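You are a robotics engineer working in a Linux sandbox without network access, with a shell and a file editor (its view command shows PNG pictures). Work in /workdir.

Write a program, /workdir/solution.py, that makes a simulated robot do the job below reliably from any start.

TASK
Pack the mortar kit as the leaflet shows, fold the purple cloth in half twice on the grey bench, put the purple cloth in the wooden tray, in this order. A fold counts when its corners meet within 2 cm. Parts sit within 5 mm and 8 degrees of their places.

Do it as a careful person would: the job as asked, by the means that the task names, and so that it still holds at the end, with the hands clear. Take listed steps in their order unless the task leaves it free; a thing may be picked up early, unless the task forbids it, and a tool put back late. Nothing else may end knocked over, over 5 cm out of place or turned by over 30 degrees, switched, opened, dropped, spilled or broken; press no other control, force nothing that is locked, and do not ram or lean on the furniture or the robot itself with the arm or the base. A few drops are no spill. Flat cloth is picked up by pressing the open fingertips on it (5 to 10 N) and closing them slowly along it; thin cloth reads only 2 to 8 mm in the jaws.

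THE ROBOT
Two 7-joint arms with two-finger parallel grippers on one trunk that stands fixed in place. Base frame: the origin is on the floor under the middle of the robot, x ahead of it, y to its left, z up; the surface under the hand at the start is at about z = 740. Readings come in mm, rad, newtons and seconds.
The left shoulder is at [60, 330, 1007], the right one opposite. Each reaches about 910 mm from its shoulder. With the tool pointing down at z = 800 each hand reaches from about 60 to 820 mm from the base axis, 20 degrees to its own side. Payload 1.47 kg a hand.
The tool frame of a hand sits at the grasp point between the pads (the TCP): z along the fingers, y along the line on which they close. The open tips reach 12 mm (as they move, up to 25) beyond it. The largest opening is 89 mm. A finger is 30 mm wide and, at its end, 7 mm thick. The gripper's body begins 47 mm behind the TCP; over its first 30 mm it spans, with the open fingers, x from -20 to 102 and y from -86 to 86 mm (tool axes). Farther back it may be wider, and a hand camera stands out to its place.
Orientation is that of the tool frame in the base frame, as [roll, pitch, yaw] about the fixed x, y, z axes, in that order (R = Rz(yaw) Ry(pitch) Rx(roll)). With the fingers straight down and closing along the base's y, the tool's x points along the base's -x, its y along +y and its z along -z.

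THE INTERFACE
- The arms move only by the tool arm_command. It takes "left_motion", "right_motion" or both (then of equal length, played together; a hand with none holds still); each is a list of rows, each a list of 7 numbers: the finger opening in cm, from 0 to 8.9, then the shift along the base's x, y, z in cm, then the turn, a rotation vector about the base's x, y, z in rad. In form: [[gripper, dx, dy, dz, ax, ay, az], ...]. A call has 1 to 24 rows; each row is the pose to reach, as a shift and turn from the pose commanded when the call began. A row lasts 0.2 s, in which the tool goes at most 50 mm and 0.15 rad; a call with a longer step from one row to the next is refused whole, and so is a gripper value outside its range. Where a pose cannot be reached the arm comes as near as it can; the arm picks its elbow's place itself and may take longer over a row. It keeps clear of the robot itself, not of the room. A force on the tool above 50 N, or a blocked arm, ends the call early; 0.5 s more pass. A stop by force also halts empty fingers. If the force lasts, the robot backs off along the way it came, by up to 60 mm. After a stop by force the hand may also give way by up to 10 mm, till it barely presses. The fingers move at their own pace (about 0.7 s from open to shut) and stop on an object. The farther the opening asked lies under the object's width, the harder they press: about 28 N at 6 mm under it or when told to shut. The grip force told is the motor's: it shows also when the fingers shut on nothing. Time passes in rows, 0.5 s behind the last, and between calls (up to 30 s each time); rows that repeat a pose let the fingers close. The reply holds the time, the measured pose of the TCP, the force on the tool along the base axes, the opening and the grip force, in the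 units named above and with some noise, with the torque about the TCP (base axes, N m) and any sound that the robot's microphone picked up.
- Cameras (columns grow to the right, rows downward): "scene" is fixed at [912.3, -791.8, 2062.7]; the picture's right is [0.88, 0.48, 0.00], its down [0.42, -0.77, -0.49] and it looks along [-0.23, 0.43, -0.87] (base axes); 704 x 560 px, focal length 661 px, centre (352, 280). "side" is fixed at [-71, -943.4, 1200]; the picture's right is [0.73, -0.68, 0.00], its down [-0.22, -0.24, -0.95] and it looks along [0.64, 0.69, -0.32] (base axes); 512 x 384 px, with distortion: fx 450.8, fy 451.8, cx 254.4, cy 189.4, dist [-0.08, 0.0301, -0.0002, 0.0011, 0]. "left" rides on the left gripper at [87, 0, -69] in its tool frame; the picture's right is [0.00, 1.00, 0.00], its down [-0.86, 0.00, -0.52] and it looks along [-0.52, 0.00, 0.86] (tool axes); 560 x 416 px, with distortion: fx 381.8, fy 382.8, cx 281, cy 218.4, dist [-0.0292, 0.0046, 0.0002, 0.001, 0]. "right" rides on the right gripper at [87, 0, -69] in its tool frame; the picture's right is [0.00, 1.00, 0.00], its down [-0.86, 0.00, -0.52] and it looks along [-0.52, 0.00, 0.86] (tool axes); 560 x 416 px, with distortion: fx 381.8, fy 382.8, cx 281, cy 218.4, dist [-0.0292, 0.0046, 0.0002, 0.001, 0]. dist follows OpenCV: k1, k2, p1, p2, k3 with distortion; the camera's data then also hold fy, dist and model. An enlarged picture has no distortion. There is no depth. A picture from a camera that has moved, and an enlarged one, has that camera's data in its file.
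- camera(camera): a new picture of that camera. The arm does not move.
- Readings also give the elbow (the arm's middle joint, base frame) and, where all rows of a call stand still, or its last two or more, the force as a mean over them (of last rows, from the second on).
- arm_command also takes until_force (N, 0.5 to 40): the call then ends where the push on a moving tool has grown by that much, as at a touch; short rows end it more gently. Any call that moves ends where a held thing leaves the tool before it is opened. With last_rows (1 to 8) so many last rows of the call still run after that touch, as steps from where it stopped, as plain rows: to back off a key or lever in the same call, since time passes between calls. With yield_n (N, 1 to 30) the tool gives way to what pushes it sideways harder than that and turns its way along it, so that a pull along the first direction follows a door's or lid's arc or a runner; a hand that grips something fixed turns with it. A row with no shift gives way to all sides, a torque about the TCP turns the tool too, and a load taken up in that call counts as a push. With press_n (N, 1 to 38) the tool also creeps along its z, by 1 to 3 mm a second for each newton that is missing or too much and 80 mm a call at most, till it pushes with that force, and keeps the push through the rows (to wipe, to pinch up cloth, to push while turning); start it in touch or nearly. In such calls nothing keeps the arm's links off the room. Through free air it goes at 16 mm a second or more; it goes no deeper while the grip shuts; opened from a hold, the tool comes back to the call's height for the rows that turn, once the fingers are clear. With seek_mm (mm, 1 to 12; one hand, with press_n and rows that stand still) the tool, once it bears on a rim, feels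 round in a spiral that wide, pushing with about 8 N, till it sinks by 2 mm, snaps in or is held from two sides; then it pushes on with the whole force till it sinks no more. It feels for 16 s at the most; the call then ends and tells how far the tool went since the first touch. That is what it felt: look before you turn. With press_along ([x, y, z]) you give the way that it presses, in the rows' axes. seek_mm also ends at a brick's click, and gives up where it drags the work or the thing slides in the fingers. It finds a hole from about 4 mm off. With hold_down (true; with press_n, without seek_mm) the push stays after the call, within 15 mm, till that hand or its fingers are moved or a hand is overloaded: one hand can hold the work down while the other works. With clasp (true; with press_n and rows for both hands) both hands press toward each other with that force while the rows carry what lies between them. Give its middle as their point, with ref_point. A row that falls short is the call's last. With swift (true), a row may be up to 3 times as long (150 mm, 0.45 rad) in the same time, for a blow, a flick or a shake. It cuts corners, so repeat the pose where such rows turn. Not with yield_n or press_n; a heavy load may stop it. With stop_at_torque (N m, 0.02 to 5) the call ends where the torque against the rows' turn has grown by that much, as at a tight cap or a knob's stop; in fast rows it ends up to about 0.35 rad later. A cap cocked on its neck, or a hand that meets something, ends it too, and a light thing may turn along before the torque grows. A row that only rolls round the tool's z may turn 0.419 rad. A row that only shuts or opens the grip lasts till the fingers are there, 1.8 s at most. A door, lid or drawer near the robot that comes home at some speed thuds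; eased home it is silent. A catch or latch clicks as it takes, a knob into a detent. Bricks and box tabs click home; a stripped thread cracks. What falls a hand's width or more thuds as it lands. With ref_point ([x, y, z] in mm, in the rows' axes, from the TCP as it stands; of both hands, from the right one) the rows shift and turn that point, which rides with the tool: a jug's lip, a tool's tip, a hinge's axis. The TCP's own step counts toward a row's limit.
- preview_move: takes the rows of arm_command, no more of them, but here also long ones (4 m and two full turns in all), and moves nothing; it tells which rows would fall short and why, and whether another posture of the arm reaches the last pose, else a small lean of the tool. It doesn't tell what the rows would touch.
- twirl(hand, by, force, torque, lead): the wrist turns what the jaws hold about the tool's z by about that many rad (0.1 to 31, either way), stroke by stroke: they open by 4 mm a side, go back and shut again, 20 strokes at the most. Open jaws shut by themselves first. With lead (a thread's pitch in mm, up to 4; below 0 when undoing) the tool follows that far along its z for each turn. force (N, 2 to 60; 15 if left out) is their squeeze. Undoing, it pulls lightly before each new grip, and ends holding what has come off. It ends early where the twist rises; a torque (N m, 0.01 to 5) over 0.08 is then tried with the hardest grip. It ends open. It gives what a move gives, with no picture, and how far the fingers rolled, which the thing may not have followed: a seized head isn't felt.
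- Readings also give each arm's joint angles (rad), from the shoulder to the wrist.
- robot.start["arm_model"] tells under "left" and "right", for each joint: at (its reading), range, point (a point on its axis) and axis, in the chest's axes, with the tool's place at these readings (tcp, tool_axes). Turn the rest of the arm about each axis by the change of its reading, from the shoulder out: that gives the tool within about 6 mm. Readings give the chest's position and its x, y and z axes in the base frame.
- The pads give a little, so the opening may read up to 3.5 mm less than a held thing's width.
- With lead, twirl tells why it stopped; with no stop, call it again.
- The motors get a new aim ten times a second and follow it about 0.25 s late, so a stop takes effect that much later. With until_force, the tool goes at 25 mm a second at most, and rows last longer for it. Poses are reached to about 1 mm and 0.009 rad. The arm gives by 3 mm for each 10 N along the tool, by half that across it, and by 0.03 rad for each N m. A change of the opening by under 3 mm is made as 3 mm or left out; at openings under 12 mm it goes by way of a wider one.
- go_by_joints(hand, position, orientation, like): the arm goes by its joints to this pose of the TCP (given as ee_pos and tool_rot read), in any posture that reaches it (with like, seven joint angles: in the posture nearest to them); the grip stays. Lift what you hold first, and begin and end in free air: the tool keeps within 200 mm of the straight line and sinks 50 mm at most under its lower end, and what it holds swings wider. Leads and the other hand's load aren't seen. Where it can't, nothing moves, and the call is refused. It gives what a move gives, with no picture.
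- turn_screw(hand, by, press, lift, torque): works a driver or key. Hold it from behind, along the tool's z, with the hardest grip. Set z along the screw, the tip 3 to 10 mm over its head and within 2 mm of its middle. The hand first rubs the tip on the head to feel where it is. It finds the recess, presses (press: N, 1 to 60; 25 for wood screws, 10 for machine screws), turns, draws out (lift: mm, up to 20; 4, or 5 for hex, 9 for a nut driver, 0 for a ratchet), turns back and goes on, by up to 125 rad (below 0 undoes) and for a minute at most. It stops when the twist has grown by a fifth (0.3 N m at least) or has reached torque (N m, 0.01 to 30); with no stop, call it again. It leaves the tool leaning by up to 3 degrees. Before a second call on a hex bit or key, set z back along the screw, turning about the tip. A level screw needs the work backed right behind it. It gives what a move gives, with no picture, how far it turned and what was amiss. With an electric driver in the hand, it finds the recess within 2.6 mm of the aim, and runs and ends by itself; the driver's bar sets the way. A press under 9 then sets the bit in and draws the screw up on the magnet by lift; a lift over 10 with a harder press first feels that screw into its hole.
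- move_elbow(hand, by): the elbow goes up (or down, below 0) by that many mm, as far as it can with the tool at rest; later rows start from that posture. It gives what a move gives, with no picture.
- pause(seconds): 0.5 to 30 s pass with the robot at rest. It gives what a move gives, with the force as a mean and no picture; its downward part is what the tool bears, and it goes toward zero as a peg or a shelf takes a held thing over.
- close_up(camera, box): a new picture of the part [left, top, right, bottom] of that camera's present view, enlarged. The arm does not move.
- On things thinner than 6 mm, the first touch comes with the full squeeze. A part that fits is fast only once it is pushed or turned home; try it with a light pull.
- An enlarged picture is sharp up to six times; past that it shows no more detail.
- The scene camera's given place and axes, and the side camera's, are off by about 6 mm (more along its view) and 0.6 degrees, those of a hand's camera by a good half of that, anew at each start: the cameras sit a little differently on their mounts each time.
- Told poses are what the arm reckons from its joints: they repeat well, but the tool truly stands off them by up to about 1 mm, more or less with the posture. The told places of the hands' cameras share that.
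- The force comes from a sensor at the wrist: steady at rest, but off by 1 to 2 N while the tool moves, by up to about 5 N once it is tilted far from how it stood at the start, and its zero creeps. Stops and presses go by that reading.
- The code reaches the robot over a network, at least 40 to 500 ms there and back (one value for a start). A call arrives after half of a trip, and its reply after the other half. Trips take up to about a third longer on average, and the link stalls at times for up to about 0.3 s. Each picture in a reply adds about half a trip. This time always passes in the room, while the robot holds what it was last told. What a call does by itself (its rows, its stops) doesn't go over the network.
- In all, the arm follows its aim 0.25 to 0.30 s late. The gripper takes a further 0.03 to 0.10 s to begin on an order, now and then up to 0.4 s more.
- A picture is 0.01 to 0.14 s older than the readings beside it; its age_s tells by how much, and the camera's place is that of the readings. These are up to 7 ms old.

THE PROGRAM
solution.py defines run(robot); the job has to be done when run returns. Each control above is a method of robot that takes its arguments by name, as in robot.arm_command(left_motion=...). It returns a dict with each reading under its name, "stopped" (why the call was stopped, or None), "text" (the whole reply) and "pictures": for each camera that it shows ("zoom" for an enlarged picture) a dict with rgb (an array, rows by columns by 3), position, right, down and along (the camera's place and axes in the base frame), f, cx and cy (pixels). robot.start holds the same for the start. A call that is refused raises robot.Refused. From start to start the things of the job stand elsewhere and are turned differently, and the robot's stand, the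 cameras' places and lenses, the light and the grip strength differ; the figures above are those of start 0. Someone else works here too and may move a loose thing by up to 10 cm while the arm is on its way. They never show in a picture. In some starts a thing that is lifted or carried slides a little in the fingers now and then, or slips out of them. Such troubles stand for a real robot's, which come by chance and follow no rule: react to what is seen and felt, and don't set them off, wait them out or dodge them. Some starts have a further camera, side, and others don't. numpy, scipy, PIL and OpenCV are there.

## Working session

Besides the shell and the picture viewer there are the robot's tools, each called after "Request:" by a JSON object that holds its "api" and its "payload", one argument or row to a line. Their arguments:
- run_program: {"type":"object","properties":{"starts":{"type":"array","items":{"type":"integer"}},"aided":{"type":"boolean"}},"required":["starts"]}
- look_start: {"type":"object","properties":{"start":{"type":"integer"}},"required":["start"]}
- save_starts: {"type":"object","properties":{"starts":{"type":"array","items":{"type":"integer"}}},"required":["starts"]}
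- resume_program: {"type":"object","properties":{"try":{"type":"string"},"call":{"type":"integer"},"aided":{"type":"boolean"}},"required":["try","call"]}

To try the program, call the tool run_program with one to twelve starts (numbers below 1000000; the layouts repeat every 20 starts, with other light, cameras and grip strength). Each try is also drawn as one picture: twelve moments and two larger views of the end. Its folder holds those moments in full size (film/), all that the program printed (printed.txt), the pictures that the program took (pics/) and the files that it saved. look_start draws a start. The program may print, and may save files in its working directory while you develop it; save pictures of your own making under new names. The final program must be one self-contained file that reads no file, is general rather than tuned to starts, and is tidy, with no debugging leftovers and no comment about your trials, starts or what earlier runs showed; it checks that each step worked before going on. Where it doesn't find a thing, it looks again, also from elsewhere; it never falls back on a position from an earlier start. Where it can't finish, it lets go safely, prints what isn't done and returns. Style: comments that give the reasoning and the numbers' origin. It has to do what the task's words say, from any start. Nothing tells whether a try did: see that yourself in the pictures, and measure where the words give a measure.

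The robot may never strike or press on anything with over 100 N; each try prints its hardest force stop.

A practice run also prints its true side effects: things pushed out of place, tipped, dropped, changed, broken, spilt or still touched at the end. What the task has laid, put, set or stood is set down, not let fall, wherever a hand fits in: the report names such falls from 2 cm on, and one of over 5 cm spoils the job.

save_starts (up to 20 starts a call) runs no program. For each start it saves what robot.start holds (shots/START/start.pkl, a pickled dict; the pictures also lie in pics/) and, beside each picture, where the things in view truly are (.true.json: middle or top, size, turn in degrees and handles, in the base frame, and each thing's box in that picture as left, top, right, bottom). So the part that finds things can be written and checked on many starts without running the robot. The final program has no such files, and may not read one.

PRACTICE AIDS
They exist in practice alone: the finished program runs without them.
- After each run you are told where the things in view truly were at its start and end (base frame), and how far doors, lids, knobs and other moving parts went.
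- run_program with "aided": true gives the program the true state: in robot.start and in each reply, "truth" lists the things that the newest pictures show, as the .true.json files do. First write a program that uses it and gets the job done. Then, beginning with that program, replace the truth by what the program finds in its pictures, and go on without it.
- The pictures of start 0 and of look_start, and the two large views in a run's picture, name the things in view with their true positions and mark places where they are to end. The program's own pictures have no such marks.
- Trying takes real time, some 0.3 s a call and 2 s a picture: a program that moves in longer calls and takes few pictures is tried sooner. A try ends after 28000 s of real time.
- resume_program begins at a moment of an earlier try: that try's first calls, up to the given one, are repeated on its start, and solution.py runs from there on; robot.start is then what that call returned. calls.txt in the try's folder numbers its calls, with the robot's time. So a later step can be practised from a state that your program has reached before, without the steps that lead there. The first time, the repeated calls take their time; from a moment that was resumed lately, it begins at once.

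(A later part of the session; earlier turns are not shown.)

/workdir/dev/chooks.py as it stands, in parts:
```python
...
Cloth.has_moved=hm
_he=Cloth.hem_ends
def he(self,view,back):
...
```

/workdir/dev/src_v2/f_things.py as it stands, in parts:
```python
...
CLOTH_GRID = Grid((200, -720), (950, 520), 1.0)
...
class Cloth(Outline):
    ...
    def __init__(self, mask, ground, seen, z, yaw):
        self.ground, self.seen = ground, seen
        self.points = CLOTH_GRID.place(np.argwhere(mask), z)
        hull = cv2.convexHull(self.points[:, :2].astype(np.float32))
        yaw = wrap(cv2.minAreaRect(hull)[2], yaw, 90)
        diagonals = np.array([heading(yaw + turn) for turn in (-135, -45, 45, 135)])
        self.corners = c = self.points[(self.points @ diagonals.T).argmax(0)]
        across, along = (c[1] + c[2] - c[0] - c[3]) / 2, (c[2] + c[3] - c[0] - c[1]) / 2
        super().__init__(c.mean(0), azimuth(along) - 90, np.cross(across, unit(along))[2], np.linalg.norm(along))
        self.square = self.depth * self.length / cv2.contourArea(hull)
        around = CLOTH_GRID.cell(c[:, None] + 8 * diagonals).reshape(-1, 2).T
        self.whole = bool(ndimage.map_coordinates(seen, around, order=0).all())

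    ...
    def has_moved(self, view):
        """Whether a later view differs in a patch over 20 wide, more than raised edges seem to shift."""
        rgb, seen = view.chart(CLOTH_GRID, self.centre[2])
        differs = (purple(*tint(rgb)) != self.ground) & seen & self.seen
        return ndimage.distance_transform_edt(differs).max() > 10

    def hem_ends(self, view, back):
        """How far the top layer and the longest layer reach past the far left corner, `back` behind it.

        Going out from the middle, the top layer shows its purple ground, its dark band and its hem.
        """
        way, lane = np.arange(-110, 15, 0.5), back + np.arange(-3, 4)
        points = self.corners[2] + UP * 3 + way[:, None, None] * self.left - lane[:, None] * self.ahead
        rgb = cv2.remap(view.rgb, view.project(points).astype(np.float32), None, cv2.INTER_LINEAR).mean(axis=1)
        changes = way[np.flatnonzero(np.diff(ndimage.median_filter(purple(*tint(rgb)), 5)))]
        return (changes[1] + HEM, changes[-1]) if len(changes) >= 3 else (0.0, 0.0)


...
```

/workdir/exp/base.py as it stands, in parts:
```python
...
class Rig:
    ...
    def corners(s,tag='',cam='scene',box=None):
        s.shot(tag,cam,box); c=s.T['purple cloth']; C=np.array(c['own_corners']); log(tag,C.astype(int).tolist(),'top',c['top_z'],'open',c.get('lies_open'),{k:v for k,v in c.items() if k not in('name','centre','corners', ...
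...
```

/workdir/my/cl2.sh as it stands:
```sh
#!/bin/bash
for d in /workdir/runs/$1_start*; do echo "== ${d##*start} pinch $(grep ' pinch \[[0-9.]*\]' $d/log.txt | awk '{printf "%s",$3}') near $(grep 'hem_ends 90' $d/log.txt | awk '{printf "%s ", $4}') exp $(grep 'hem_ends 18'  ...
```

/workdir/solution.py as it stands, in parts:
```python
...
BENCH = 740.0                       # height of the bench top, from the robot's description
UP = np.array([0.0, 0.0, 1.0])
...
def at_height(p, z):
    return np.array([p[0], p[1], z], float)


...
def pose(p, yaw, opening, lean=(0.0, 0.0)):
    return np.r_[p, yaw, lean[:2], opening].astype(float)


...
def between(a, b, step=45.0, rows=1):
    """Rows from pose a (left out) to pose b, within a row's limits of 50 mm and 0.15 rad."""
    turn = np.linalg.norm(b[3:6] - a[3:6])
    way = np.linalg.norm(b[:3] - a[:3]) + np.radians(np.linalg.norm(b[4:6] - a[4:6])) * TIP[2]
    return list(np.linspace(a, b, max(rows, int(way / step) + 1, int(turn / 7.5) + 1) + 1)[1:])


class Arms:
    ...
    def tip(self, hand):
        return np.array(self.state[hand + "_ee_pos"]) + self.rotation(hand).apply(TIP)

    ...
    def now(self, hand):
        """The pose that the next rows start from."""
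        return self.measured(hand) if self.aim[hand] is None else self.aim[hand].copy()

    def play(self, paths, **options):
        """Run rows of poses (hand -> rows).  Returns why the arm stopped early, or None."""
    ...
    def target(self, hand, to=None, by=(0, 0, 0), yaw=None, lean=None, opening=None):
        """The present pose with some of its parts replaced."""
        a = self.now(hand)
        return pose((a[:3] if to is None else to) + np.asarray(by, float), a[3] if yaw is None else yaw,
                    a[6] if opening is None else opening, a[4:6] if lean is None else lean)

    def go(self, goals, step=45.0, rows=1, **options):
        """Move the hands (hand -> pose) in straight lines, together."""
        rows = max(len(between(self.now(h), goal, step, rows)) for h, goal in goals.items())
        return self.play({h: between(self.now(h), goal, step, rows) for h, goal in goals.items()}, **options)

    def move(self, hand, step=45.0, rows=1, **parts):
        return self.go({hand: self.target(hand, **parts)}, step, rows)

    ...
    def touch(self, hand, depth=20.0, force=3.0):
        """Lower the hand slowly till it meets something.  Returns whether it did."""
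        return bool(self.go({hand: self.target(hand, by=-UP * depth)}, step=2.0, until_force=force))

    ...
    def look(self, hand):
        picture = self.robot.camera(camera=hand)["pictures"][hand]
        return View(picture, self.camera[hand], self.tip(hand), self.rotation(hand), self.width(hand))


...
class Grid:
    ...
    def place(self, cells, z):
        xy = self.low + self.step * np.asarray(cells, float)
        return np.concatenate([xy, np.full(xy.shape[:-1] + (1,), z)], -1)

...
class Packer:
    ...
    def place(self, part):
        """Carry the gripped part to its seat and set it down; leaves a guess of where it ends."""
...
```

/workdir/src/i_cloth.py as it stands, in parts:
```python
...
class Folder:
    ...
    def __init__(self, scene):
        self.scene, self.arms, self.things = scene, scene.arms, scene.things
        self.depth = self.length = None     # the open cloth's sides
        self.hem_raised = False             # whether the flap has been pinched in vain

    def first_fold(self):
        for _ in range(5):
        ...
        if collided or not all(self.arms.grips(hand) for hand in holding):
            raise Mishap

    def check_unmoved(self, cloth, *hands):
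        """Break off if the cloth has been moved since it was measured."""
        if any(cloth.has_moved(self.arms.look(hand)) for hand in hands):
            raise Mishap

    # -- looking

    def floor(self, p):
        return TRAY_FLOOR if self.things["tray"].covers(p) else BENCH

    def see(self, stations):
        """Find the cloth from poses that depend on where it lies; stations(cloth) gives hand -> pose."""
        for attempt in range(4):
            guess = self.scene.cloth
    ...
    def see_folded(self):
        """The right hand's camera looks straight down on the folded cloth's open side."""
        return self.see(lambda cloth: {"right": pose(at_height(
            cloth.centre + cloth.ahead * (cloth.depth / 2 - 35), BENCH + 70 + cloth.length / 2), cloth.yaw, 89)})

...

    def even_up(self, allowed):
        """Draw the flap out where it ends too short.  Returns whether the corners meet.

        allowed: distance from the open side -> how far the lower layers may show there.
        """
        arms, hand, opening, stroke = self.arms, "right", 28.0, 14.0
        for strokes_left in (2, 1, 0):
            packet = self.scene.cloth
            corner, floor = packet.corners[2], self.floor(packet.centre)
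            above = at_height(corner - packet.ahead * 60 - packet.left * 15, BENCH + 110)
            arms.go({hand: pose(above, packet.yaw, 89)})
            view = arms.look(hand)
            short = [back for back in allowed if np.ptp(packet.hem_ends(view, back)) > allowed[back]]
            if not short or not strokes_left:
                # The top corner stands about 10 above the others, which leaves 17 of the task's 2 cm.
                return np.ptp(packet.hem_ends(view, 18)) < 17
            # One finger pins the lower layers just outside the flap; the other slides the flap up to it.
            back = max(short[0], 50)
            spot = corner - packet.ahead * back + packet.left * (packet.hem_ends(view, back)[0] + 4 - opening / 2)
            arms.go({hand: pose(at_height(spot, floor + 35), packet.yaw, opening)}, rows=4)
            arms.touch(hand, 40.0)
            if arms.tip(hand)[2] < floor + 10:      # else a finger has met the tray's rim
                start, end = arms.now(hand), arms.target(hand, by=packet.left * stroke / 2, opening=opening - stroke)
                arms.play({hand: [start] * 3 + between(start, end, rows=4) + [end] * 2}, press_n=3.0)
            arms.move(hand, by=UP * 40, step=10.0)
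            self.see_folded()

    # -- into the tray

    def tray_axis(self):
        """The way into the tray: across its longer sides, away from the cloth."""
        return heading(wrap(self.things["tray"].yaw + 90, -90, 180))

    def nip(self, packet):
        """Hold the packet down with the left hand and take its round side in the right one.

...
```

View /workdir/my/m.png

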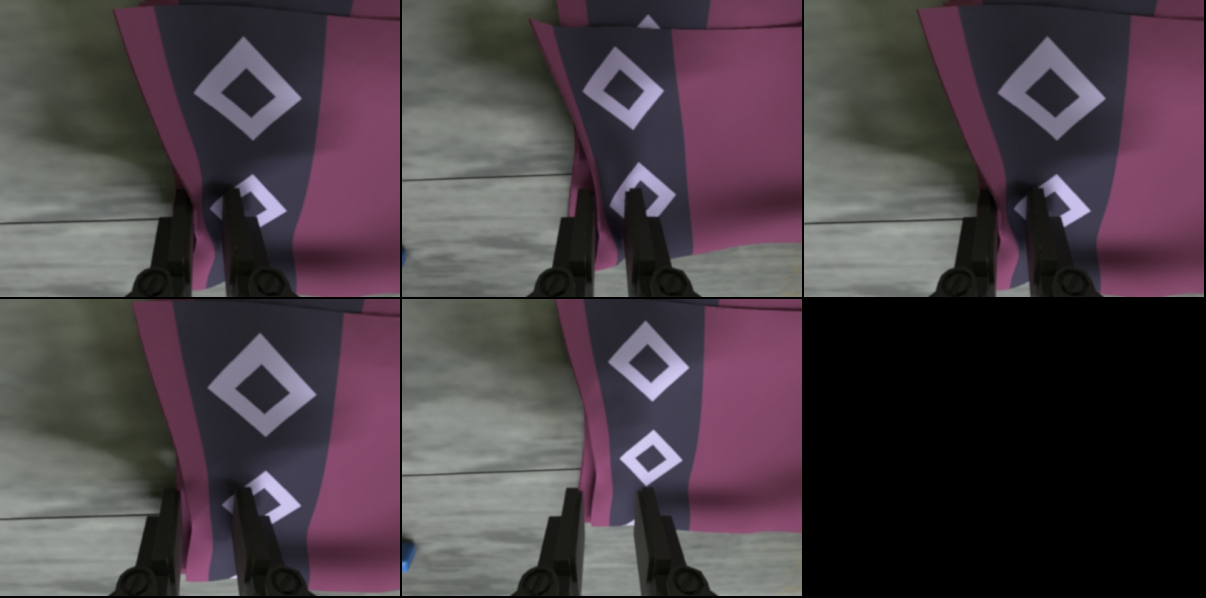

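```bash
cd /workdir && python3 - <<'E'
p='src/i_cloth.py'; s=open(p).read()
old=s[s.index("    def even_up(self, allowed):"):s.index("    # -- into the tray")]
new='''    def even_up(self, allowed):
        """Draw the flap out where it ends too short.  Returns whether the corners meet.

        allowed: distance from the open side -> how far the lower layers may show there.
        """
        for strokes_left in (2, 1, 0):
            packet = self.scene.cloth
            above = at_height(packet.corners[2] - packet.ahead * 60 - packet.left * 15, BENCH + 110)
            self.arms.go({"right": pose(above, packet.yaw, 89)})
            view = self.arms.look("right")
            short = [back for back in allowed if np.ptp(packet.hem_ends(view, back)) > allowed[back]]
            if not short or not strokes_left:
                # The top corner stands about 10 above the others, which leaves 17 of the task's 2 cm.
                # The wavy band spans about 56; more shows of it where a layer lies askew or too far.
                return np.ptp(packet.hem_ends(view, 18)) < 17 and packet.band_span() < 76
            self.draw_flap(packet, view, max(short[0], 50))
            self.see_folded()

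    def draw_flap(self, packet, view, back):
        """One finger pins the lower layers just outside the flap; the other slides the flap up to it."""
        arms, hand, opening, floor = self.arms, "right", 28.0, self.floor(packet.centre)
        flap, longest = packet.hem_ends(view, back)
        stroke = np.clip(longest - flap - 3, 8, 14)     # more would pinch the flap up
        spot = packet.corners[2] - packet.ahead * back + packet.left * (flap + 4 - opening / 2)
        arms.go({hand: pose(at_height(spot, floor + 35), packet.yaw, opening)}, rows=4)
        arms.touch(hand, 40.0)
        if arms.tip(hand)[2] < floor + 10:      # else a finger has met the tray's rim
            start, end = arms.now(hand), arms.target(hand, by=packet.left * stroke / 2, opening=opening - stroke)
            arms.play({hand: [start] * 3 + between(start, end, rows=4) + [end] * 2}, press_n=3.0)
            # The outer finger gives way, so that the hem is not wedged in and lifted.
            arms.move(hand, by=UP * 4 + packet.left * 5, opening=opening - stroke + 10, rows=3)
        arms.move(hand, by=UP * 40, step=10.0)

'''
s=s.replace(old,new)
old=s[s.index("    def check_unmoved"):s.index("    # -- looking")]
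new='''    def check_unmoved(self, cloth, *hands):
        """Break off if the cloth seems moved, unless a new measure has already shown that to be false."""
        if np.linalg.norm(cloth.centre - self.doubted) < 4:
            return
        if any(cloth.has_moved(self.arms.look(hand)) for hand in hands):
            self.doubted = cloth.centre
            raise Mishap

'''
s=s.replace(old,new)
s=s.replace("""        self.hem_raised = False             # whether the flap has been pinched in vain
""","""        self.hem_raised = False             # whether the flap has been pinched in vain
        self.doubted = np.zeros(3)          # where the cloth was measured before it last seemed moved
""")
open(p,'w').write(s)
p='src/f_things.py'; s=open(p).read()
s=s.replace("        self.ground, self.seen = ground, seen\n","        self.mask, self.ground, self.seen = mask, ground, seen\n")
s=s.replace('''    def hem_ends(self, view, back):''','''    def band_span(self):
        """How far the patterned dark band spreads along the length, slivers at the edges apart."""
        band = np.argwhere(ndimage.distance_transform_edt(self.mask & ~self.ground) > 5)
        return np.ptp(CLOTH_GRID.place(band, 0) @ self.left) if len(band) else 0.0

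    def hem_ends(self, view, back):''')
open(p,'w').write(s)
E
sed -i 's/^_he=Cloth.hem_ends/_bs=Cloth.band_span\ndef bs(self):\n    r=_bs(self); log("   band",float(r)); return r\nCloth.band_span=bs\n_he=Cloth.hem_ends/' dev/chooks.py
echo "traced(Folder,'draw_flap',lambda s,r,p,v,b:(b,))" >> dev/chooks.py
cat src/*.py dev/hooks.py dev/chooks.py > solution.py; python3 -m pyflakes solution.py 2>/dev/null | head
```

```text
(no output)
```

Request:
{"api": "run_program", "payload": {
  "starts": [123,124,125,126,127,128,129,130,131,132,135,137],
  "aided": true
}}

```text
start 123: the program ran to its end; ended at 485 s after 225 calls; force stops 0; side effects: none; picture: runs/080_start123/film.png
truly, at the start (base frame, mm): brass mortar middle [375.0, 322.0, 762.0], turned 92.0 degrees; cup sieve middle [344.0, 179.0, 754.0], turned 82.0 degrees; knobbed cover middle [440.0, 198.0, 754.0], turned 95.0 degrees; brass pestle middle [414.0, 492.0, 751.0], turned 23.0 degrees; small brush middle [299.0, 288.0, 747.0], turned -96.0 degrees; powder scoop middle [352.0, -54.0, 748.0], turned 166.0 degrees; purple cloth middle [565.0, -69.0, 741.0], its own corners [[406.0, -246.0, 741.0], [689.0, -263.0, 741.0], [717.0, 99.0, 741.0], [434.0, 117.0, 741.0]], 100% lying open; grey bench top [620.0, -50.0, 740.0], turned -90.0 degrees; wipe tray top [592.0, -436.0, 745.0], turned -105.0 degrees; kit board middle [587.0, 278.0, 754.0], turned -90.0 degrees; kit leaflet middle [813.0, 338.0, 873.0], turned -90.0 degrees; wooden tray middle [592.0, -436.0, 755.0], turned -105.0 degrees
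truly, at the end (base frame, mm): brass mortar middle [637.0, 344.0, 774.0], turned 92.0 degrees; cup sieve middle [637.0, 343.0, 797.0], turned 82.0 degrees; knobbed cover middle [637.0, 343.0, 818.0], turned 96.0 degrees; brass pestle middle [639.0, 239.0, 770.0], turned -90.0 degrees; small brush middle [578.0, 269.0, 770.0], turned -90.0 degrees; powder scoop middle [525.0, 260.0, 771.0], turned -90.0 degrees; purple cloth middle [590.0, -434.0, 750.0], its own corners [[680.0, -366.0, 757.0], [674.0, -363.0, 752.0], [674.0, -362.0, 748.0], [672.0, -369.0, 746.0]], 27% lying open; grey bench top [620.0, -50.0, 740.0], turned -90.0 degrees; wipe tray top [592.0, -436.0, 745.0], turned -105.0 degrees; wooden tray middle [592.0, -436.0, 755.0], turned -105.0 degrees; kit board middle [587.0, 278.0, 754.0], turned -90.0 degrees
The job is done.

start 124: the program ran to its end; ended at 500 s after 228 calls; force stops 0; side effects: none; picture: runs/080_start124/film.png
truly, at the start (base frame, mm): brass mortar middle [533.0, 458.0, 762.0], turned 109.0 degrees; cup sieve middle [337.0, 235.0, 754.0], turned -91.0 degrees; knobbed cover middle [378.0, 127.0, 754.0], turned -105.0 degrees; brass pestle middle [368.0, 399.0, 751.0], turned 16.0 degrees; small brush middle [279.0, 122.0, 747.0], turned 77.0 degrees; powder scoop middle [337.0, -7.0, 748.0], turned 92.0 degrees; purple cloth middle [531.0, -132.0, 741.0], its own corners [[360.0, -297.0, 741.0], [640.0, -333.0, 741.0], [694.0, 25.0, 741.0], [413.0, 63.0, 741.0]], 100% lying open; grey bench top [570.0, -100.0, 740.0], turned -90.0 degrees; wipe tray top [475.0, -450.0, 745.0], turned -80.0 degrees; kit board middle [537.0, 228.0, 754.0], turned -90.0 degrees; kit leaflet middle [798.0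, 249.0, 873.0], turned -86.0 degrees; wooden tray middle [475.0, -450.0, 755.0], turned -80.0 degrees
truly, at the end (base frame, mm): brass mortar middle [587.0, 295.0, 774.0], turned 109.0 degrees; cup sieve middle [586.0, 295.0, 797.0], turned -91.0 degrees; knobbed cover middle [586.0, 295.0, 818.0], turned -105.0 degrees; brass pestle middle [590.0, 188.0, 770.0], turned -90.0 degrees; small brush middle [527.0, 219.0, 770.0], turned -90.0 degrees; powder scoop middle [474.0, 209.0, 771.0], turned -90.0 degrees; purple cloth middle [471.0, -447.0, 750.0], its own corners [[526.0, -356.0, 758.0], [519.0, -353.0, 753.0], [527.0, -348.0, 748.0], [527.0, -354.0, 746.0]], 27% lying open; grey bench top [570.0, -100.0, 740.0], turned -90.0 degrees; wipe tray top [474.0, -449.0, 745.0], turned -79.0 degrees; wooden tray middle [474.0, -449.0, 755.0], turned -79.0 degrees; kit board middle [537.0, 228.0, 754.0], turned -90.0 degrees
The job is done.

start 125: the program ran to its end; ended at 524 s after 229 calls; force stops 0; side effects: none; picture: runs/080_start125/film.png
truly, at the start (base frame, mm): brass mortar middle [502.0, 554.0, 762.0], turned 138.0 degrees; cup sieve middle [370.0, 390.0, 754.0], turned 82.0 degrees; knobbed cover middle [381.0, 518.0, 754.0], turned -54.0 degrees; brass pestle middle [275.0, 330.0, 751.0], turned -92.0 degrees; small brush middle [412.0, 248.0, 747.0], turned -106.0 degrees; powder scoop middle [337.0, 135.0, 748.0], turned 90.0 degrees; purple cloth middle [591.0, 18.0, 741.0], its own corners [[435.0, -161.0, 741.0], [718.0, -174.0, 741.0], [741.0, 188.0, 741.0], [458.0, 202.0, 741.0]], 100% lying open; grey bench top [620.0, 0.0, 740.0], turned -90.0 degrees; wipe tray top [550.0, -375.0, 745.0], turned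 -71.0 degrees; kit board middle [587.0, 328.0, 754.0], turned -90.0 degrees; wooden tray middle [550.0, -375.0, 755.0], turned -71.0 degrees
truly, at the end (base frame, mm): brass mortar middle [637.0, 393.0, 774.0], turned 137.0 degrees; cup sieve middle [637.0, 394.0, 797.0], turned 82.0 degrees; knobbed cover middle [638.0, 394.0, 818.0], turned -56.0 degrees; brass pestle middle [640.0, 288.0, 770.0], turned 90.0 degrees; small brush middle [578.0, 319.0, 770.0], turned -90.0 degrees; powder scoop middle [525.0, 309.0, 771.0], turned -90.0 degrees; purple cloth middle [560.0, -372.0, 750.0], its own corners [[603.0, -271.0, 757.0], [604.0, -274.0, 749.0], [607.0, -273.0, 748.0], [606.0, -278.0, 746.0]], 27% lying open; grey bench top [620.0, 0.0, 740.0], turned -90.0 degrees; wipe tray top [550.0, -375.0, 745.0], turned -71.0 degrees; wooden tray middle [550.0, -375.0, 755.0], turned -71.0 degrees; kit board middle [587.0, 328.0, 754.0], turned -90.0 degrees; kit leaflet middle [804.0, 410.0, 873.0], turned -85.0 degrees
The job is done.

start 126: the program ran to its end; ended at 577 s after 229 calls; force stops 0; side effects: none; picture: runs/080_start126/film.png
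truly, at the start (base frame, mm): brass mortar middle [443.0, 528.0, 762.0], turned 106.0 degrees; cup sieve middle [362.0, 335.0, 754.0], turned 52.0 degrees; knobbed cover middle [365.0, 215.0, 754.0], turned 81.0 degrees; brass pestle middle [261.0, 411.0, 751.0], turned 87.0 degrees; small brush middle [271.0, 239.0, 747.0], turned -108.0 degrees; powder scoop middle [305.0, 0.0, 748.0], turned 89.0 degrees; purple cloth middle [527.0, -30.0, 741.0], its own corners [[366.0, -204.0, 741.0], [648.0, -226.0, 741.0], [682.0, 136.0, 741.0], [399.0, 158.0, 741.0]], 100% lying open; grey bench top [570.0, 0.0, 740.0], turned -90.0 degrees; wipe tray top [541.0, -392.0, 745.0], turned -88.0 degrees; kit board middle [537.0, 328.0, 754.0], turned -90.0 degrees; kit leaflet middle [786.0, 254.0, 873.0], turned -93.0 degrees
truly, at the end (base frame, mm): brass mortar middle [587.0, 393.0, 774.0], turned 106.0 degrees; cup sieve middle [587.0, 394.0, 797.0], turned 53.0 degrees; knobbed cover middle [587.0, 394.0, 818.0], turned 81.0 degrees; brass pestle middle [588.0, 288.0, 770.0], turned -90.0 degrees; small brush middle [528.0, 321.0, 770.0], turned -91.0 degrees; powder scoop middle [475.0, 309.0, 771.0], turned -90.0 degrees; purple cloth middle [545.0, -392.0, 750.0], its own corners [[611.0, -304.0, 756.0], [609.0, -305.0, 750.0], [613.0, -303.0, 748.0], [612.0, -309.0, 746.0]], 27% lying open; grey bench top [570.0, 0.0, 740.0], turned -90.0 degrees; wipe tray top [541.0, -392.0, 745.0], turned -88.0 degrees; wooden tray middle [541.0, -392.0, 755.0], turned -88.0 degrees; kit board middle [537.0, 327.0, 754.0], turned -90.0 degrees
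The job is done.

start 127: the program ran to its end; ended at 484 s after 236 calls; force stops 0; side effects: none; picture: runs/080_start127/film.png
truly, at the start (base frame, mm): brass mortar middle [309.0, 228.0, 762.0], turned 92.0 degrees; cup sieve middle [442.0, 260.0, 754.0], turned 84.0 degrees; knobbed cover middle [431.0, 102.0, 754.0], turned -87.0 degrees; brass pestle middle [436.0, 386.0, 751.0], turned 132.0 degrees; small brush middle [330.0, 129.0, 747.0], turned 37.0 degrees; powder scoop middle [330.0, -78.0, 748.0], turned 135.0 degrees; purple cloth middle [565.0, -119.0, 741.0], its own corners [[407.0, -295.0, 741.0], [689.0, -313.0, 741.0], [717.0, 50.0, 741.0], [434.0, 67.0, 741.0]], 100% lying open; grey bench top [620.0, -100.0, 740.0], turned -90.0 degrees; wipe tray top [501.0, -491.0, 745.0], turned -64.0 degrees; kit board middle [587.0, 228.0, 754.0], turned -90.0 degrees; wooden tray middle [501.0, -491.0, 755.0], turned -64.0 degrees
truly, at the end (base frame, mm): brass mortar middle [637.0, 294.0, 774.0], turned 92.0 degrees; cup sieve middle [637.0, 293.0, 797.0], turned 24.0 degrees; knobbed cover middle [637.0, 294.0, 818.0], turned -87.0 degrees; brass pestle middle [639.0, 189.0, 770.0], turned 90.0 degrees; small brush middle [578.0, 220.0, 770.0], turned -90.0 degrees; powder scoop middle [524.0, 209.0, 771.0], turned -91.0 degrees; purple cloth middle [505.0, -489.0, 750.0], its own corners [[533.0, -387.0, 757.0], [533.0, -386.0, 750.0], [536.0, -383.0, 748.0], [536.0, -388.0, 746.0]], 27% lying open; grey bench top [620.0, -100.0, 740.0], turned -90.0 degrees; wipe tray top [501.0, -491.0, 745.0], turned -64.0 degrees; wooden tray middle [501.0, -491.0, 755.0], turned -64.0 degrees; kit board middle [587.0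, 228.0, 754.0], turned -90.0 degrees
The job is done.

start 128: the program ran to its end; ended at 491 s after 227 calls; force stops 0; side effects: none; picture: runs/080_start128/film.png
truly, at the start (base frame, mm): brass mortar middle [469.0, 489.0, 762.0], turned 50.0 degrees; cup sieve middle [410.0, 322.0, 754.0], turned 80.0 degrees; knobbed cover middle [425.0, 239.0, 754.0], turned 88.0 degrees; brass pestle middle [389.0, 463.0, 751.0], turned -92.0 degrees; small brush middle [337.0, 242.0, 747.0], turned 85.0 degrees; powder scoop middle [335.0, 117.0, 748.0], turned -145.0 degrees; purple cloth middle [578.0, -1.0, 741.0], its own corners [[412.0, -170.0, 741.0], [693.0, -200.0, 741.0], [738.0, 160.0, 741.0], [456.0, 191.0, 741.0]], 100% lying open; grey bench top [620.0, 0.0, 740.0], turned -90.0 degrees; wipe tray top [612.0, -380.0, 745.0], turned -97.0 degrees; kit board middle [587.0, 328.0, 754.0], turned -90.0 degrees; wooden tray middle [612.0, -380.0, 755.0], turned -97.0 degrees
truly, at the end (base frame, mm): brass mortar middle [636.0, 394.0, 774.0], turned 51.0 degrees; cup sieve middle [636.0, 394.0, 797.0], turned 80.0 degrees; knobbed cover middle [637.0, 394.0, 818.0], turned 88.0 degrees; brass pestle middle [640.0, 290.0, 770.0], turned 90.0 degrees; small brush middle [578.0, 319.0, 770.0], turned -90.0 degrees; powder scoop middle [524.0, 310.0, 771.0], turned -91.0 degrees; purple cloth middle [609.0, -379.0, 750.0], its own corners [[687.0, -300.0, 757.0], [682.0, -298.0, 753.0], [685.0, -296.0, 748.0], [683.0, -304.0, 746.0]], 27% lying open; grey bench top [620.0, 0.0, 740.0], turned -90.0 degrees; wipe tray top [612.0, -380.0, 745.0], turned -97.0 degrees; wooden tray middle [612.0, -380.0, 755.0], turned -97.0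 degrees; kit board middle [587.0, 328.0, 754.0], turned -90.0 degrees
The job is done.

start 129: the program ran to its end; ended at 494 s after 236 calls; force stops 0; side effects: none; picture: runs/080_start129/film.png
truly, at the start (base frame, mm): brass mortar middle [372.0, 303.0, 762.0], turned 136.0 degrees; cup sieve middle [449.0, 218.0, 754.0], turned 92.0 degrees; knobbed cover middle [430.0, 101.0, 754.0], turned 107.0 degrees; brass pestle middle [331.0, 64.0, 751.0], turned -134.0 degrees; small brush middle [325.0, 182.0, 747.0], turned -137.0 degrees; powder scoop middle [343.0, -82.0, 748.0], turned -172.0 degrees; purple cloth middle [566.0, -169.0, 741.0], its own corners [[407.0, -345.0, 741.0], [689.0, -363.0, 741.0], [717.0, 0.0, 741.0], [434.0, 17.0, 741.0]], 100% lying open; grey bench top [620.0, -150.0, 740.0], turned -90.0 degrees; wipe tray top [432.0, -495.0, 745.0], turned -95.0 degrees; kit board middle [587.0, 178.0, 754.0], turned -90.0 degrees; wooden tray middle [432.0, -495.0, 755.0], turned -95.0 degrees
truly, at the end (base frame, mm): brass mortar middle [637.0, 244.0, 774.0], turned 138.0 degrees; cup sieve middle [637.0, 245.0, 797.0], turned 17.0 degrees; knobbed cover middle [637.0, 244.0, 818.0], turned 107.0 degrees; brass pestle middle [640.0, 139.0, 770.0], turned -90.0 degrees; small brush middle [578.0, 169.0, 770.0], turned -91.0 degrees; powder scoop middle [525.0, 160.0, 771.0], turned -90.0 degrees; purple cloth middle [428.0, -495.0, 750.0], its own corners [[501.0, -415.0, 758.0], [495.0, -411.0, 753.0], [500.0, -410.0, 748.0], [498.0, -416.0, 746.0]], 27% lying open; grey bench top [620.0, -150.0, 740.0], turned -90.0 degrees; wipe tray top [432.0, -495.0, 745.0], turned -95.0 degrees; wooden tray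 middle [432.0, -495.0, 755.0], turned -95.0 degrees; kit board middle [587.0, 178.0, 754.0], turned -90.0 degrees
The job is done.

start 130: the program ran to its end; ended at 551 s after 251 calls; force stops 0; side effects: none; picture: runs/080_start130/film.png
truly, at the start (base frame, mm): brass mortar middle [491.0, 503.0, 762.0], turned 29.0 degrees; cup sieve middle [357.0, 312.0, 754.0], turned -93.0 degrees; knobbed cover middle [399.0, 228.0, 754.0], turned 104.0 degrees; brass pestle middle [344.0, 501.0, 751.0], turned -179.0 degrees; small brush middle [277.0, 216.0, 747.0], turned -86.0 degrees; powder scoop middle [311.0, 83.0, 748.0], turned 82.0 degrees; purple cloth middle [524.0, -45.0, 741.0], its own corners [[366.0, -222.0, 741.0], [649.0, -238.0, 741.0], [675.0, 124.0, 741.0], [393.0, 140.0, 741.0]], 100% lying open; grey bench top [570.0, -50.0, 740.0], turned -90.0 degrees; wipe tray top [448.0, -407.0, 745.0], turned -102.0 degrees; kit board middle [537.0, 278.0, 754.0], turned -90.0 degrees; kit leaflet middle [803.0, 294.0, 873.0], turned -95.0 degrees
truly, at the end (base frame, mm): brass mortar middle [588.0, 344.0, 774.0], turned 29.0 degrees; cup sieve middle [587.0, 344.0, 797.0], turned -93.0 degrees; knobbed cover middle [587.0, 344.0, 818.0], turned 102.0 degrees; brass pestle middle [590.0, 240.0, 770.0], turned 90.0 degrees; small brush middle [528.0, 270.0, 770.0], turned -89.0 degrees; powder scoop middle [476.0, 259.0, 771.0], turned -90.0 degrees; purple cloth middle [453.0, -408.0, 750.0], its own corners [[537.0, -338.0, 756.0], [535.0, -338.0, 751.0], [540.0, -338.0, 748.0], [538.0, -344.0, 746.0]], 27% lying open; grey bench top [570.0, -50.0, 740.0], turned -90.0 degrees; wipe tray top [448.0, -407.0,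 745.0], turned -102.0 degrees; wooden tray middle [448.0, -407.0, 755.0], turned -102.0 degrees; kit board middle [537.0, 278.0, 754.0], turned -90.0 degrees
The job is done.

start 131: the program ran to its end; ended at 507 s after 234 calls; force stops 0; side effects: none; picture: runs/080_start131/film.png
truly, at the start (base frame, mm): brass mortar middle [505.0, 438.0, 762.0], turned -14.0 degrees; cup sieve middle [451.0, 250.0, 754.0], turned 93.0 degrees; knobbed cover middle [494.0, 169.0, 754.0], turned 78.0 degrees; brass pestle middle [390.0, 366.0, 751.0], turned 113.0 degrees; small brush middle [383.0, 151.0, 747.0], turned -135.0 degrees; powder scoop middle [375.0, -72.0, 748.0], turned -90.0 degrees; purple cloth middle [626.0, -127.0, 741.0], its own corners [[454.0, -291.0, 741.0], [735.0, -329.0, 741.0], [789.0, 30.0, 741.0], [508.0, 68.0, 741.0]], 100% lying open; grey bench top [670.0, -100.0, 740.0], turned -90.0 degrees; wipe tray top [521.0, -460.0, 745.0], turned -89.0 degrees; kit board middle [637.0, 228.0, 754.0], turned -90.0 degrees; kit leaflet middle [862.0, 276.0, 873.0], turned -84.0 degrees; wooden tray middle [521.0, -460.0, 755.0], turned -89.0 degrees
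truly, at the end (base frame, mm): brass mortar middle [687.0, 295.0, 774.0], turned -14.0 degrees; cup sieve middle [687.0, 294.0, 797.0], turned 93.0 degrees; knobbed cover middle [688.0, 295.0, 818.0], turned 78.0 degrees; brass pestle middle [690.0, 190.0, 770.0], turned 90.0 degrees; small brush middle [629.0, 219.0, 770.0], turned -91.0 degrees; powder scoop middle [576.0, 210.0, 771.0], turned -90.0 degrees; purple cloth middle [528.0, -457.0, 750.0], its own corners [[596.0, -371.0, 757.0], [596.0, -374.0, 749.0], [599.0, -370.0, 748.0], [597.0, -376.0, 746.0]], 26% lying open; grey bench top [670.0, -100.0, 740.0], turned -90.0 degrees; wipe tray top [521.0, -460.0, 745.0], turned -89.0 degrees; wooden tray middle [521.0, -460.0, 755.0], turned -89.0 degrees; kit board middle [637.0, 228.0, 754.0], turned -90.0 degrees
The job is done.

start 132: the program ran to its end; ended at 483 s after 237 calls; force stops 0; side effects: none; picture: runs/080_start132/film.png
truly, at the start (base frame, mm): brass mortar middle [585.0, 513.0, 762.0], turned 56.0 degrees; cup sieve middle [554.0, 341.0, 754.0], turned 91.0 degrees; knobbed cover middle [540.0, 223.0, 754.0], turned 62.0 degrees; brass pestle middle [431.0, 375.0, 751.0], turned -65.0 degrees; small brush middle [423.0, 216.0, 747.0], turned 9.0 degrees; powder scoop middle [458.0, 86.0, 748.0], turned -91.0 degrees; purple cloth middle [676.0, -19.0, 741.0], its own corners [[524.0, -201.0, 741.0], [807.0, -208.0, 741.0], [822.0, 155.0, 741.0], [539.0, 162.0, 741.0]], 100% lying open; grey bench top [720.0, 0.0, 740.0], turned -90.0 degrees; wipe tray top [681.0, -400.0, 745.0], turned -93.0 degrees; kit board middle [687.0, 328.0, 754.0], turned -90.0 degrees
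truly, at the end (base frame, mm): brass mortar middle [737.0, 395.0, 774.0], turned 56.0 degrees; cup sieve middle [737.0, 394.0, 797.0], turned 15.0 degrees; knobbed cover middle [737.0, 395.0, 818.0], turned 62.0 degrees; brass pestle middle [740.0, 292.0, 770.0], turned -90.0 degrees; small brush middle [678.0, 319.0, 770.0], turned -90.0 degrees; powder scoop middle [626.0, 310.0, 771.0], turned -91.0 degrees; purple cloth middle [687.0, -399.0, 750.0], its own corners [[758.0, -314.0, 758.0], [755.0, -314.0, 750.0], [760.0, -315.0, 748.0], [759.0, -322.0, 746.0]], 28% lying open; grey bench top [720.0, 0.0, 740.0], turned -90.0 degrees; wipe tray top [681.0, -400.0, 745.0], turned -93.0 degrees; wooden tray middle [681.0, -400.0, 755.0], turned -93.0 degrees; kit board middle [687.0, 328.0, 754.0], turned -90.0 degrees
The job is done.

start 135: the program ran to its end; ended at 482 s after 226 calls; force stops 0; side effects: none; picture: runs/080_start135/film.png
truly, at the start (base frame, mm): brass mortar middle [337.0, 468.0, 762.0], turned -6.0 degrees; cup sieve middle [515.0, 455.0, 754.0], turned 116.0 degrees; knobbed cover middle [415.0, 151.0, 754.0], turned 178.0 degrees; brass pestle middle [416.0, 332.0, 751.0], turned 128.0 degrees; small brush middle [305.0, 149.0, 747.0], turned 94.0 degrees; powder scoop middle [379.0, 33.0, 748.0], turned 115.0 degrees; purple cloth middle [564.0, -79.0, 741.0], its own corners [[404.0, -253.0, 741.0], [685.0, -274.0, 741.0], [718.0, 88.0, 741.0], [435.0, 108.0, 741.0]], 100% lying open; grey bench top [620.0, -50.0, 740.0], turned -90.0 degrees; wipe tray top [545.0, -453.0, 745.0], turned -119.0 degrees; kit board middle [587.0, 278.0, 754.0], turned -90.0 degrees; kit leaflet middle [833.0,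 287.0, 873.0], turned -89.0 degrees
truly, at the end (base frame, mm): brass mortar middle [637.0, 345.0, 774.0], turned -6.0 degrees; cup sieve middle [636.0, 345.0, 797.0], turned 117.0 degrees; knobbed cover middle [637.0, 344.0, 818.0], turned 178.0 degrees; brass pestle middle [640.0, 239.0, 770.0], turned 90.0 degrees; small brush middle [579.0, 270.0, 770.0], turned -91.0 degrees; powder scoop middle [525.0, 260.0, 771.0], turned -90.0 degrees; purple cloth middle [542.0, -450.0, 750.0], its own corners [[640.0, -405.0, 760.0], [638.0, -399.0, 752.0], [640.0, -399.0, 748.0], [637.0, -404.0, 746.0]], 27% lying open; grey bench top [620.0, -50.0, 740.0], turned -90.0 degrees; wipe tray top [545.0, -453.0, 745.0], turned -119.0 degrees; wooden tray middle [545.0, -453.0, 755.0], turned -119.0 degrees; kit board middle [587.0, 278.0, 754.0], turned -90.0 degrees
The job is done.

start 137: the program ran to its end; ended at 538 s after 247 calls; force stops 0; side effects: none; picture: runs/080_start137/film.png
truly, at the start (base frame, mm): brass mortar middle [390.0, 412.0, 762.0], turned 37.0 degrees; cup sieve middle [493.0, 412.0, 754.0], turned 82.0 degrees; knobbed cover middle [485.0, 306.0, 754.0], turned 95.0 degrees; brass pestle middle [371.0, 556.0, 751.0], turned -144.0 degrees; small brush middle [385.0, 299.0, 747.0], turned -51.0 degrees; powder scoop middle [411.0, 108.0, 748.0], turned 49.0 degrees; purple cloth middle [636.0, 29.0, 741.0], its own corners [[483.0, -152.0, 741.0], [766.0, -161.0, 741.0], [783.0, 202.0, 741.0], [499.0, 210.0, 741.0]], 100% lying open; grey bench top [670.0, 50.0, 740.0], turned -90.0 degrees; wipe tray top [673.0, -351.0, 745.0], turned -74.0 degrees; wooden tray middle [673.0, -351.0, 755.0], turned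 -74.0 degrees
truly, at the end (base frame, mm): brass mortar middle [687.0, 445.0, 774.0], turned 37.0 degrees; cup sieve middle [687.0, 444.0, 797.0], turned 85.0 degrees; knobbed cover middle [688.0, 444.0, 818.0], turned 95.0 degrees; brass pestle middle [690.0, 341.0, 770.0], turned -89.0 degrees; small brush middle [628.0, 369.0, 770.0], turned -90.0 degrees; powder scoop middle [574.0, 358.0, 771.0], turned -90.0 degrees; purple cloth middle [680.0, -348.0, 750.0], its own corners [[722.0, -248.0, 755.0], [721.0, -249.0, 751.0], [725.0, -246.0, 748.0], [725.0, -252.0, 746.0]], 27% lying open; grey bench top [670.0, 50.0, 740.0], turned -90.0 degrees; wipe tray top [673.0, -351.0, 745.0], turned -74.0 degrees; wooden tray middle [673.0, -351.0, 755.0], turned -74.0 degrees; kit board middle [637.0, 378.0, 754.0], turned -90.0 degrees
The job is done.
```

```bash
cd /workdir; my/cl2.sh 080; grep -h ' band ' runs/080_*/log.txt | awk '{printf "%.0f ",$2}'; echo; grep -cE 'STOP|NONE|NOT FOUND|seated False' runs/080_*/log.txt | sed 's/runs.080_start//;s/.log.txt//' | tr '\n' ' '; grep -hE 'STOP|NONE|NOT FOUND|seated False' runs/080_*/log.txt | cut -c1-140
```

```text
== 123 pinch [6.4] near 5.0  exp -0.5 -0.5 2.5 2.5  nip 12.1  tray 0.54 0.59 0.48 
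   S16 [[1 12 10] [3 8 3] [2 5 2]]   S14 [[7 5 11] [0 6 6] [0 7 2]]
== 124 pinch [7.2] near 10.5  exp -1.0 -1.0 8.5 8.5  nip 7.2  tray 0.57 0.6 0.48 
   S15 [[-4 8 12] [-3 4 4] [4 5 2]]   S13 [[-1 -2 12] [-8 2 7] [1 6 2]]
== 125 pinch [6.9] near 8.5  exp -1.0 -1.0 -1.0 -1.0  nip 10.8  tray 0.59 0.6 0.49 
   S16 [[-2 11 11] [-1 9 4] [3 5 2]]   S13 [[-1 7 11] [-1 4 3] [2 5 2]]
== 126 pinch [8.4] near 9.5  exp -1.0 -1.0 1.5 1.5  nip 11.5  tray 0.59 0.61 0.5 
   S15 [[-2 10 11] [-1 5 3] [3 5 2]]   S11 [[-1 5 10] [-3 4 4] [1 6 2]]
== 127 pinch [6.8] near 9.0  exp -1.0 -1.0 1.0 1.0  nip 10.8  tray 0.57 0.6 0.5 
   S14 [[-4 7 11] [-3 6 3] [3 5 2]]   S11 [[-2 2 11] [-2 3 4] [2 5 2]]
== 128 pinch [6.0] near 9.5  exp -0.5 -0.5 5.0 5.0  nip 6.4  tray 0.59 0.64 0.51 
   S13 [[0 9 10] [1 6 4] [3 5 2]]   S12 [[3 4 11] [-2 6 7] [1 8 2]]
== 129 pinch [7.2] near 10.0  exp -1.0 -1.0 4.5 4.5  nip 10.4  tray 0.59 0.63 0.49 
   S15 [[-2 8 12] [-2 7 4] [4 5 2]]   S12 [[3 1 12] [-3 5 7] [1 6 2]]
== 130 pinch [7.3] near 10.0  exp -1.0 -1.0 1.5 1.5  nip 10.8  tray 0.55 0.59 0.49 
   S14 [[-2 9 11] [-2 7 4] [3 4 2]]   S12 [[-3 6 10] [-4 5 5] [0 6 2]]
== 131 pinch [7.1] near 7.5  exp -1.0 -1.0 1.0 1.0  nip 10.4  tray 0.6 0.62 0.51 
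   S17 [[-3 13 10] [-1 8 3] [3 5 2]]   S12 [[-1 5 11] [-1 2 3] [2 6 2]]
== 132 pinch [8.0] near 11.0 11.0 3.5  exp -1.0 -1.0 -1.0 -0.5 -0.5  nip 10.4  tray 0.57 0.65 0.49 
   S15 [[-3 8 12] [-2 7 5] [2 5 2]]   S16 [[0 12 11] [0 10 3] [2 5 2]]   S14 [[-2 8 12] [-5 8 4] [0 7 2]]
== 135 pinch [7.2] near 8.0  exp -1.0 -1.0 5.5 5.5  nip 11.6  tray 0.59 0.63 0.55 
   S17 [[-5 10 13] [-2 9 5] [2 6 2]]   S14 [[3 0 14] [-1 5 6] [0 6 2]]
== 137 pinch [7.5] near 12.5 12.5 9.0  exp 0.5 -1.0 -1.0 2.0 2.0  nip 10.4  tray 0.6 0.65 0.52 
   S12 [[-3 5 10] [-2 6 6] [3 4 2]]   S14 [[-1 8 11] [-2 6 4] [3 5 2]]   S10 [[-2 5 9] [-3 4 5] [1 6 2]]
55 55 59 56 55 56 55 58 57 55 55 56 58 55 57 57 56 58 56 56 58 54 55 56 
123:0 124:0 125:0 126:0 127:0 128:0 129:1 130:2 131:0 132:0 135:0 137:0 STOP 103.0 stopped in row 7 (left hand): the held thing left the tool; the commanded pose is now the measured o ('left', [477.0, 323.0, 812.
STOP 239.8 stopped in row 10 (left hand): the held thing left the tool; the commanded pose is now the measured  ('left', [429.0, 243.0, 785.
STOP 268.8 stopped in row 4 (left hand): the held thing left the tool; the commanded pose is now the measured o ('left', [404.0, 238.0, 769.
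```

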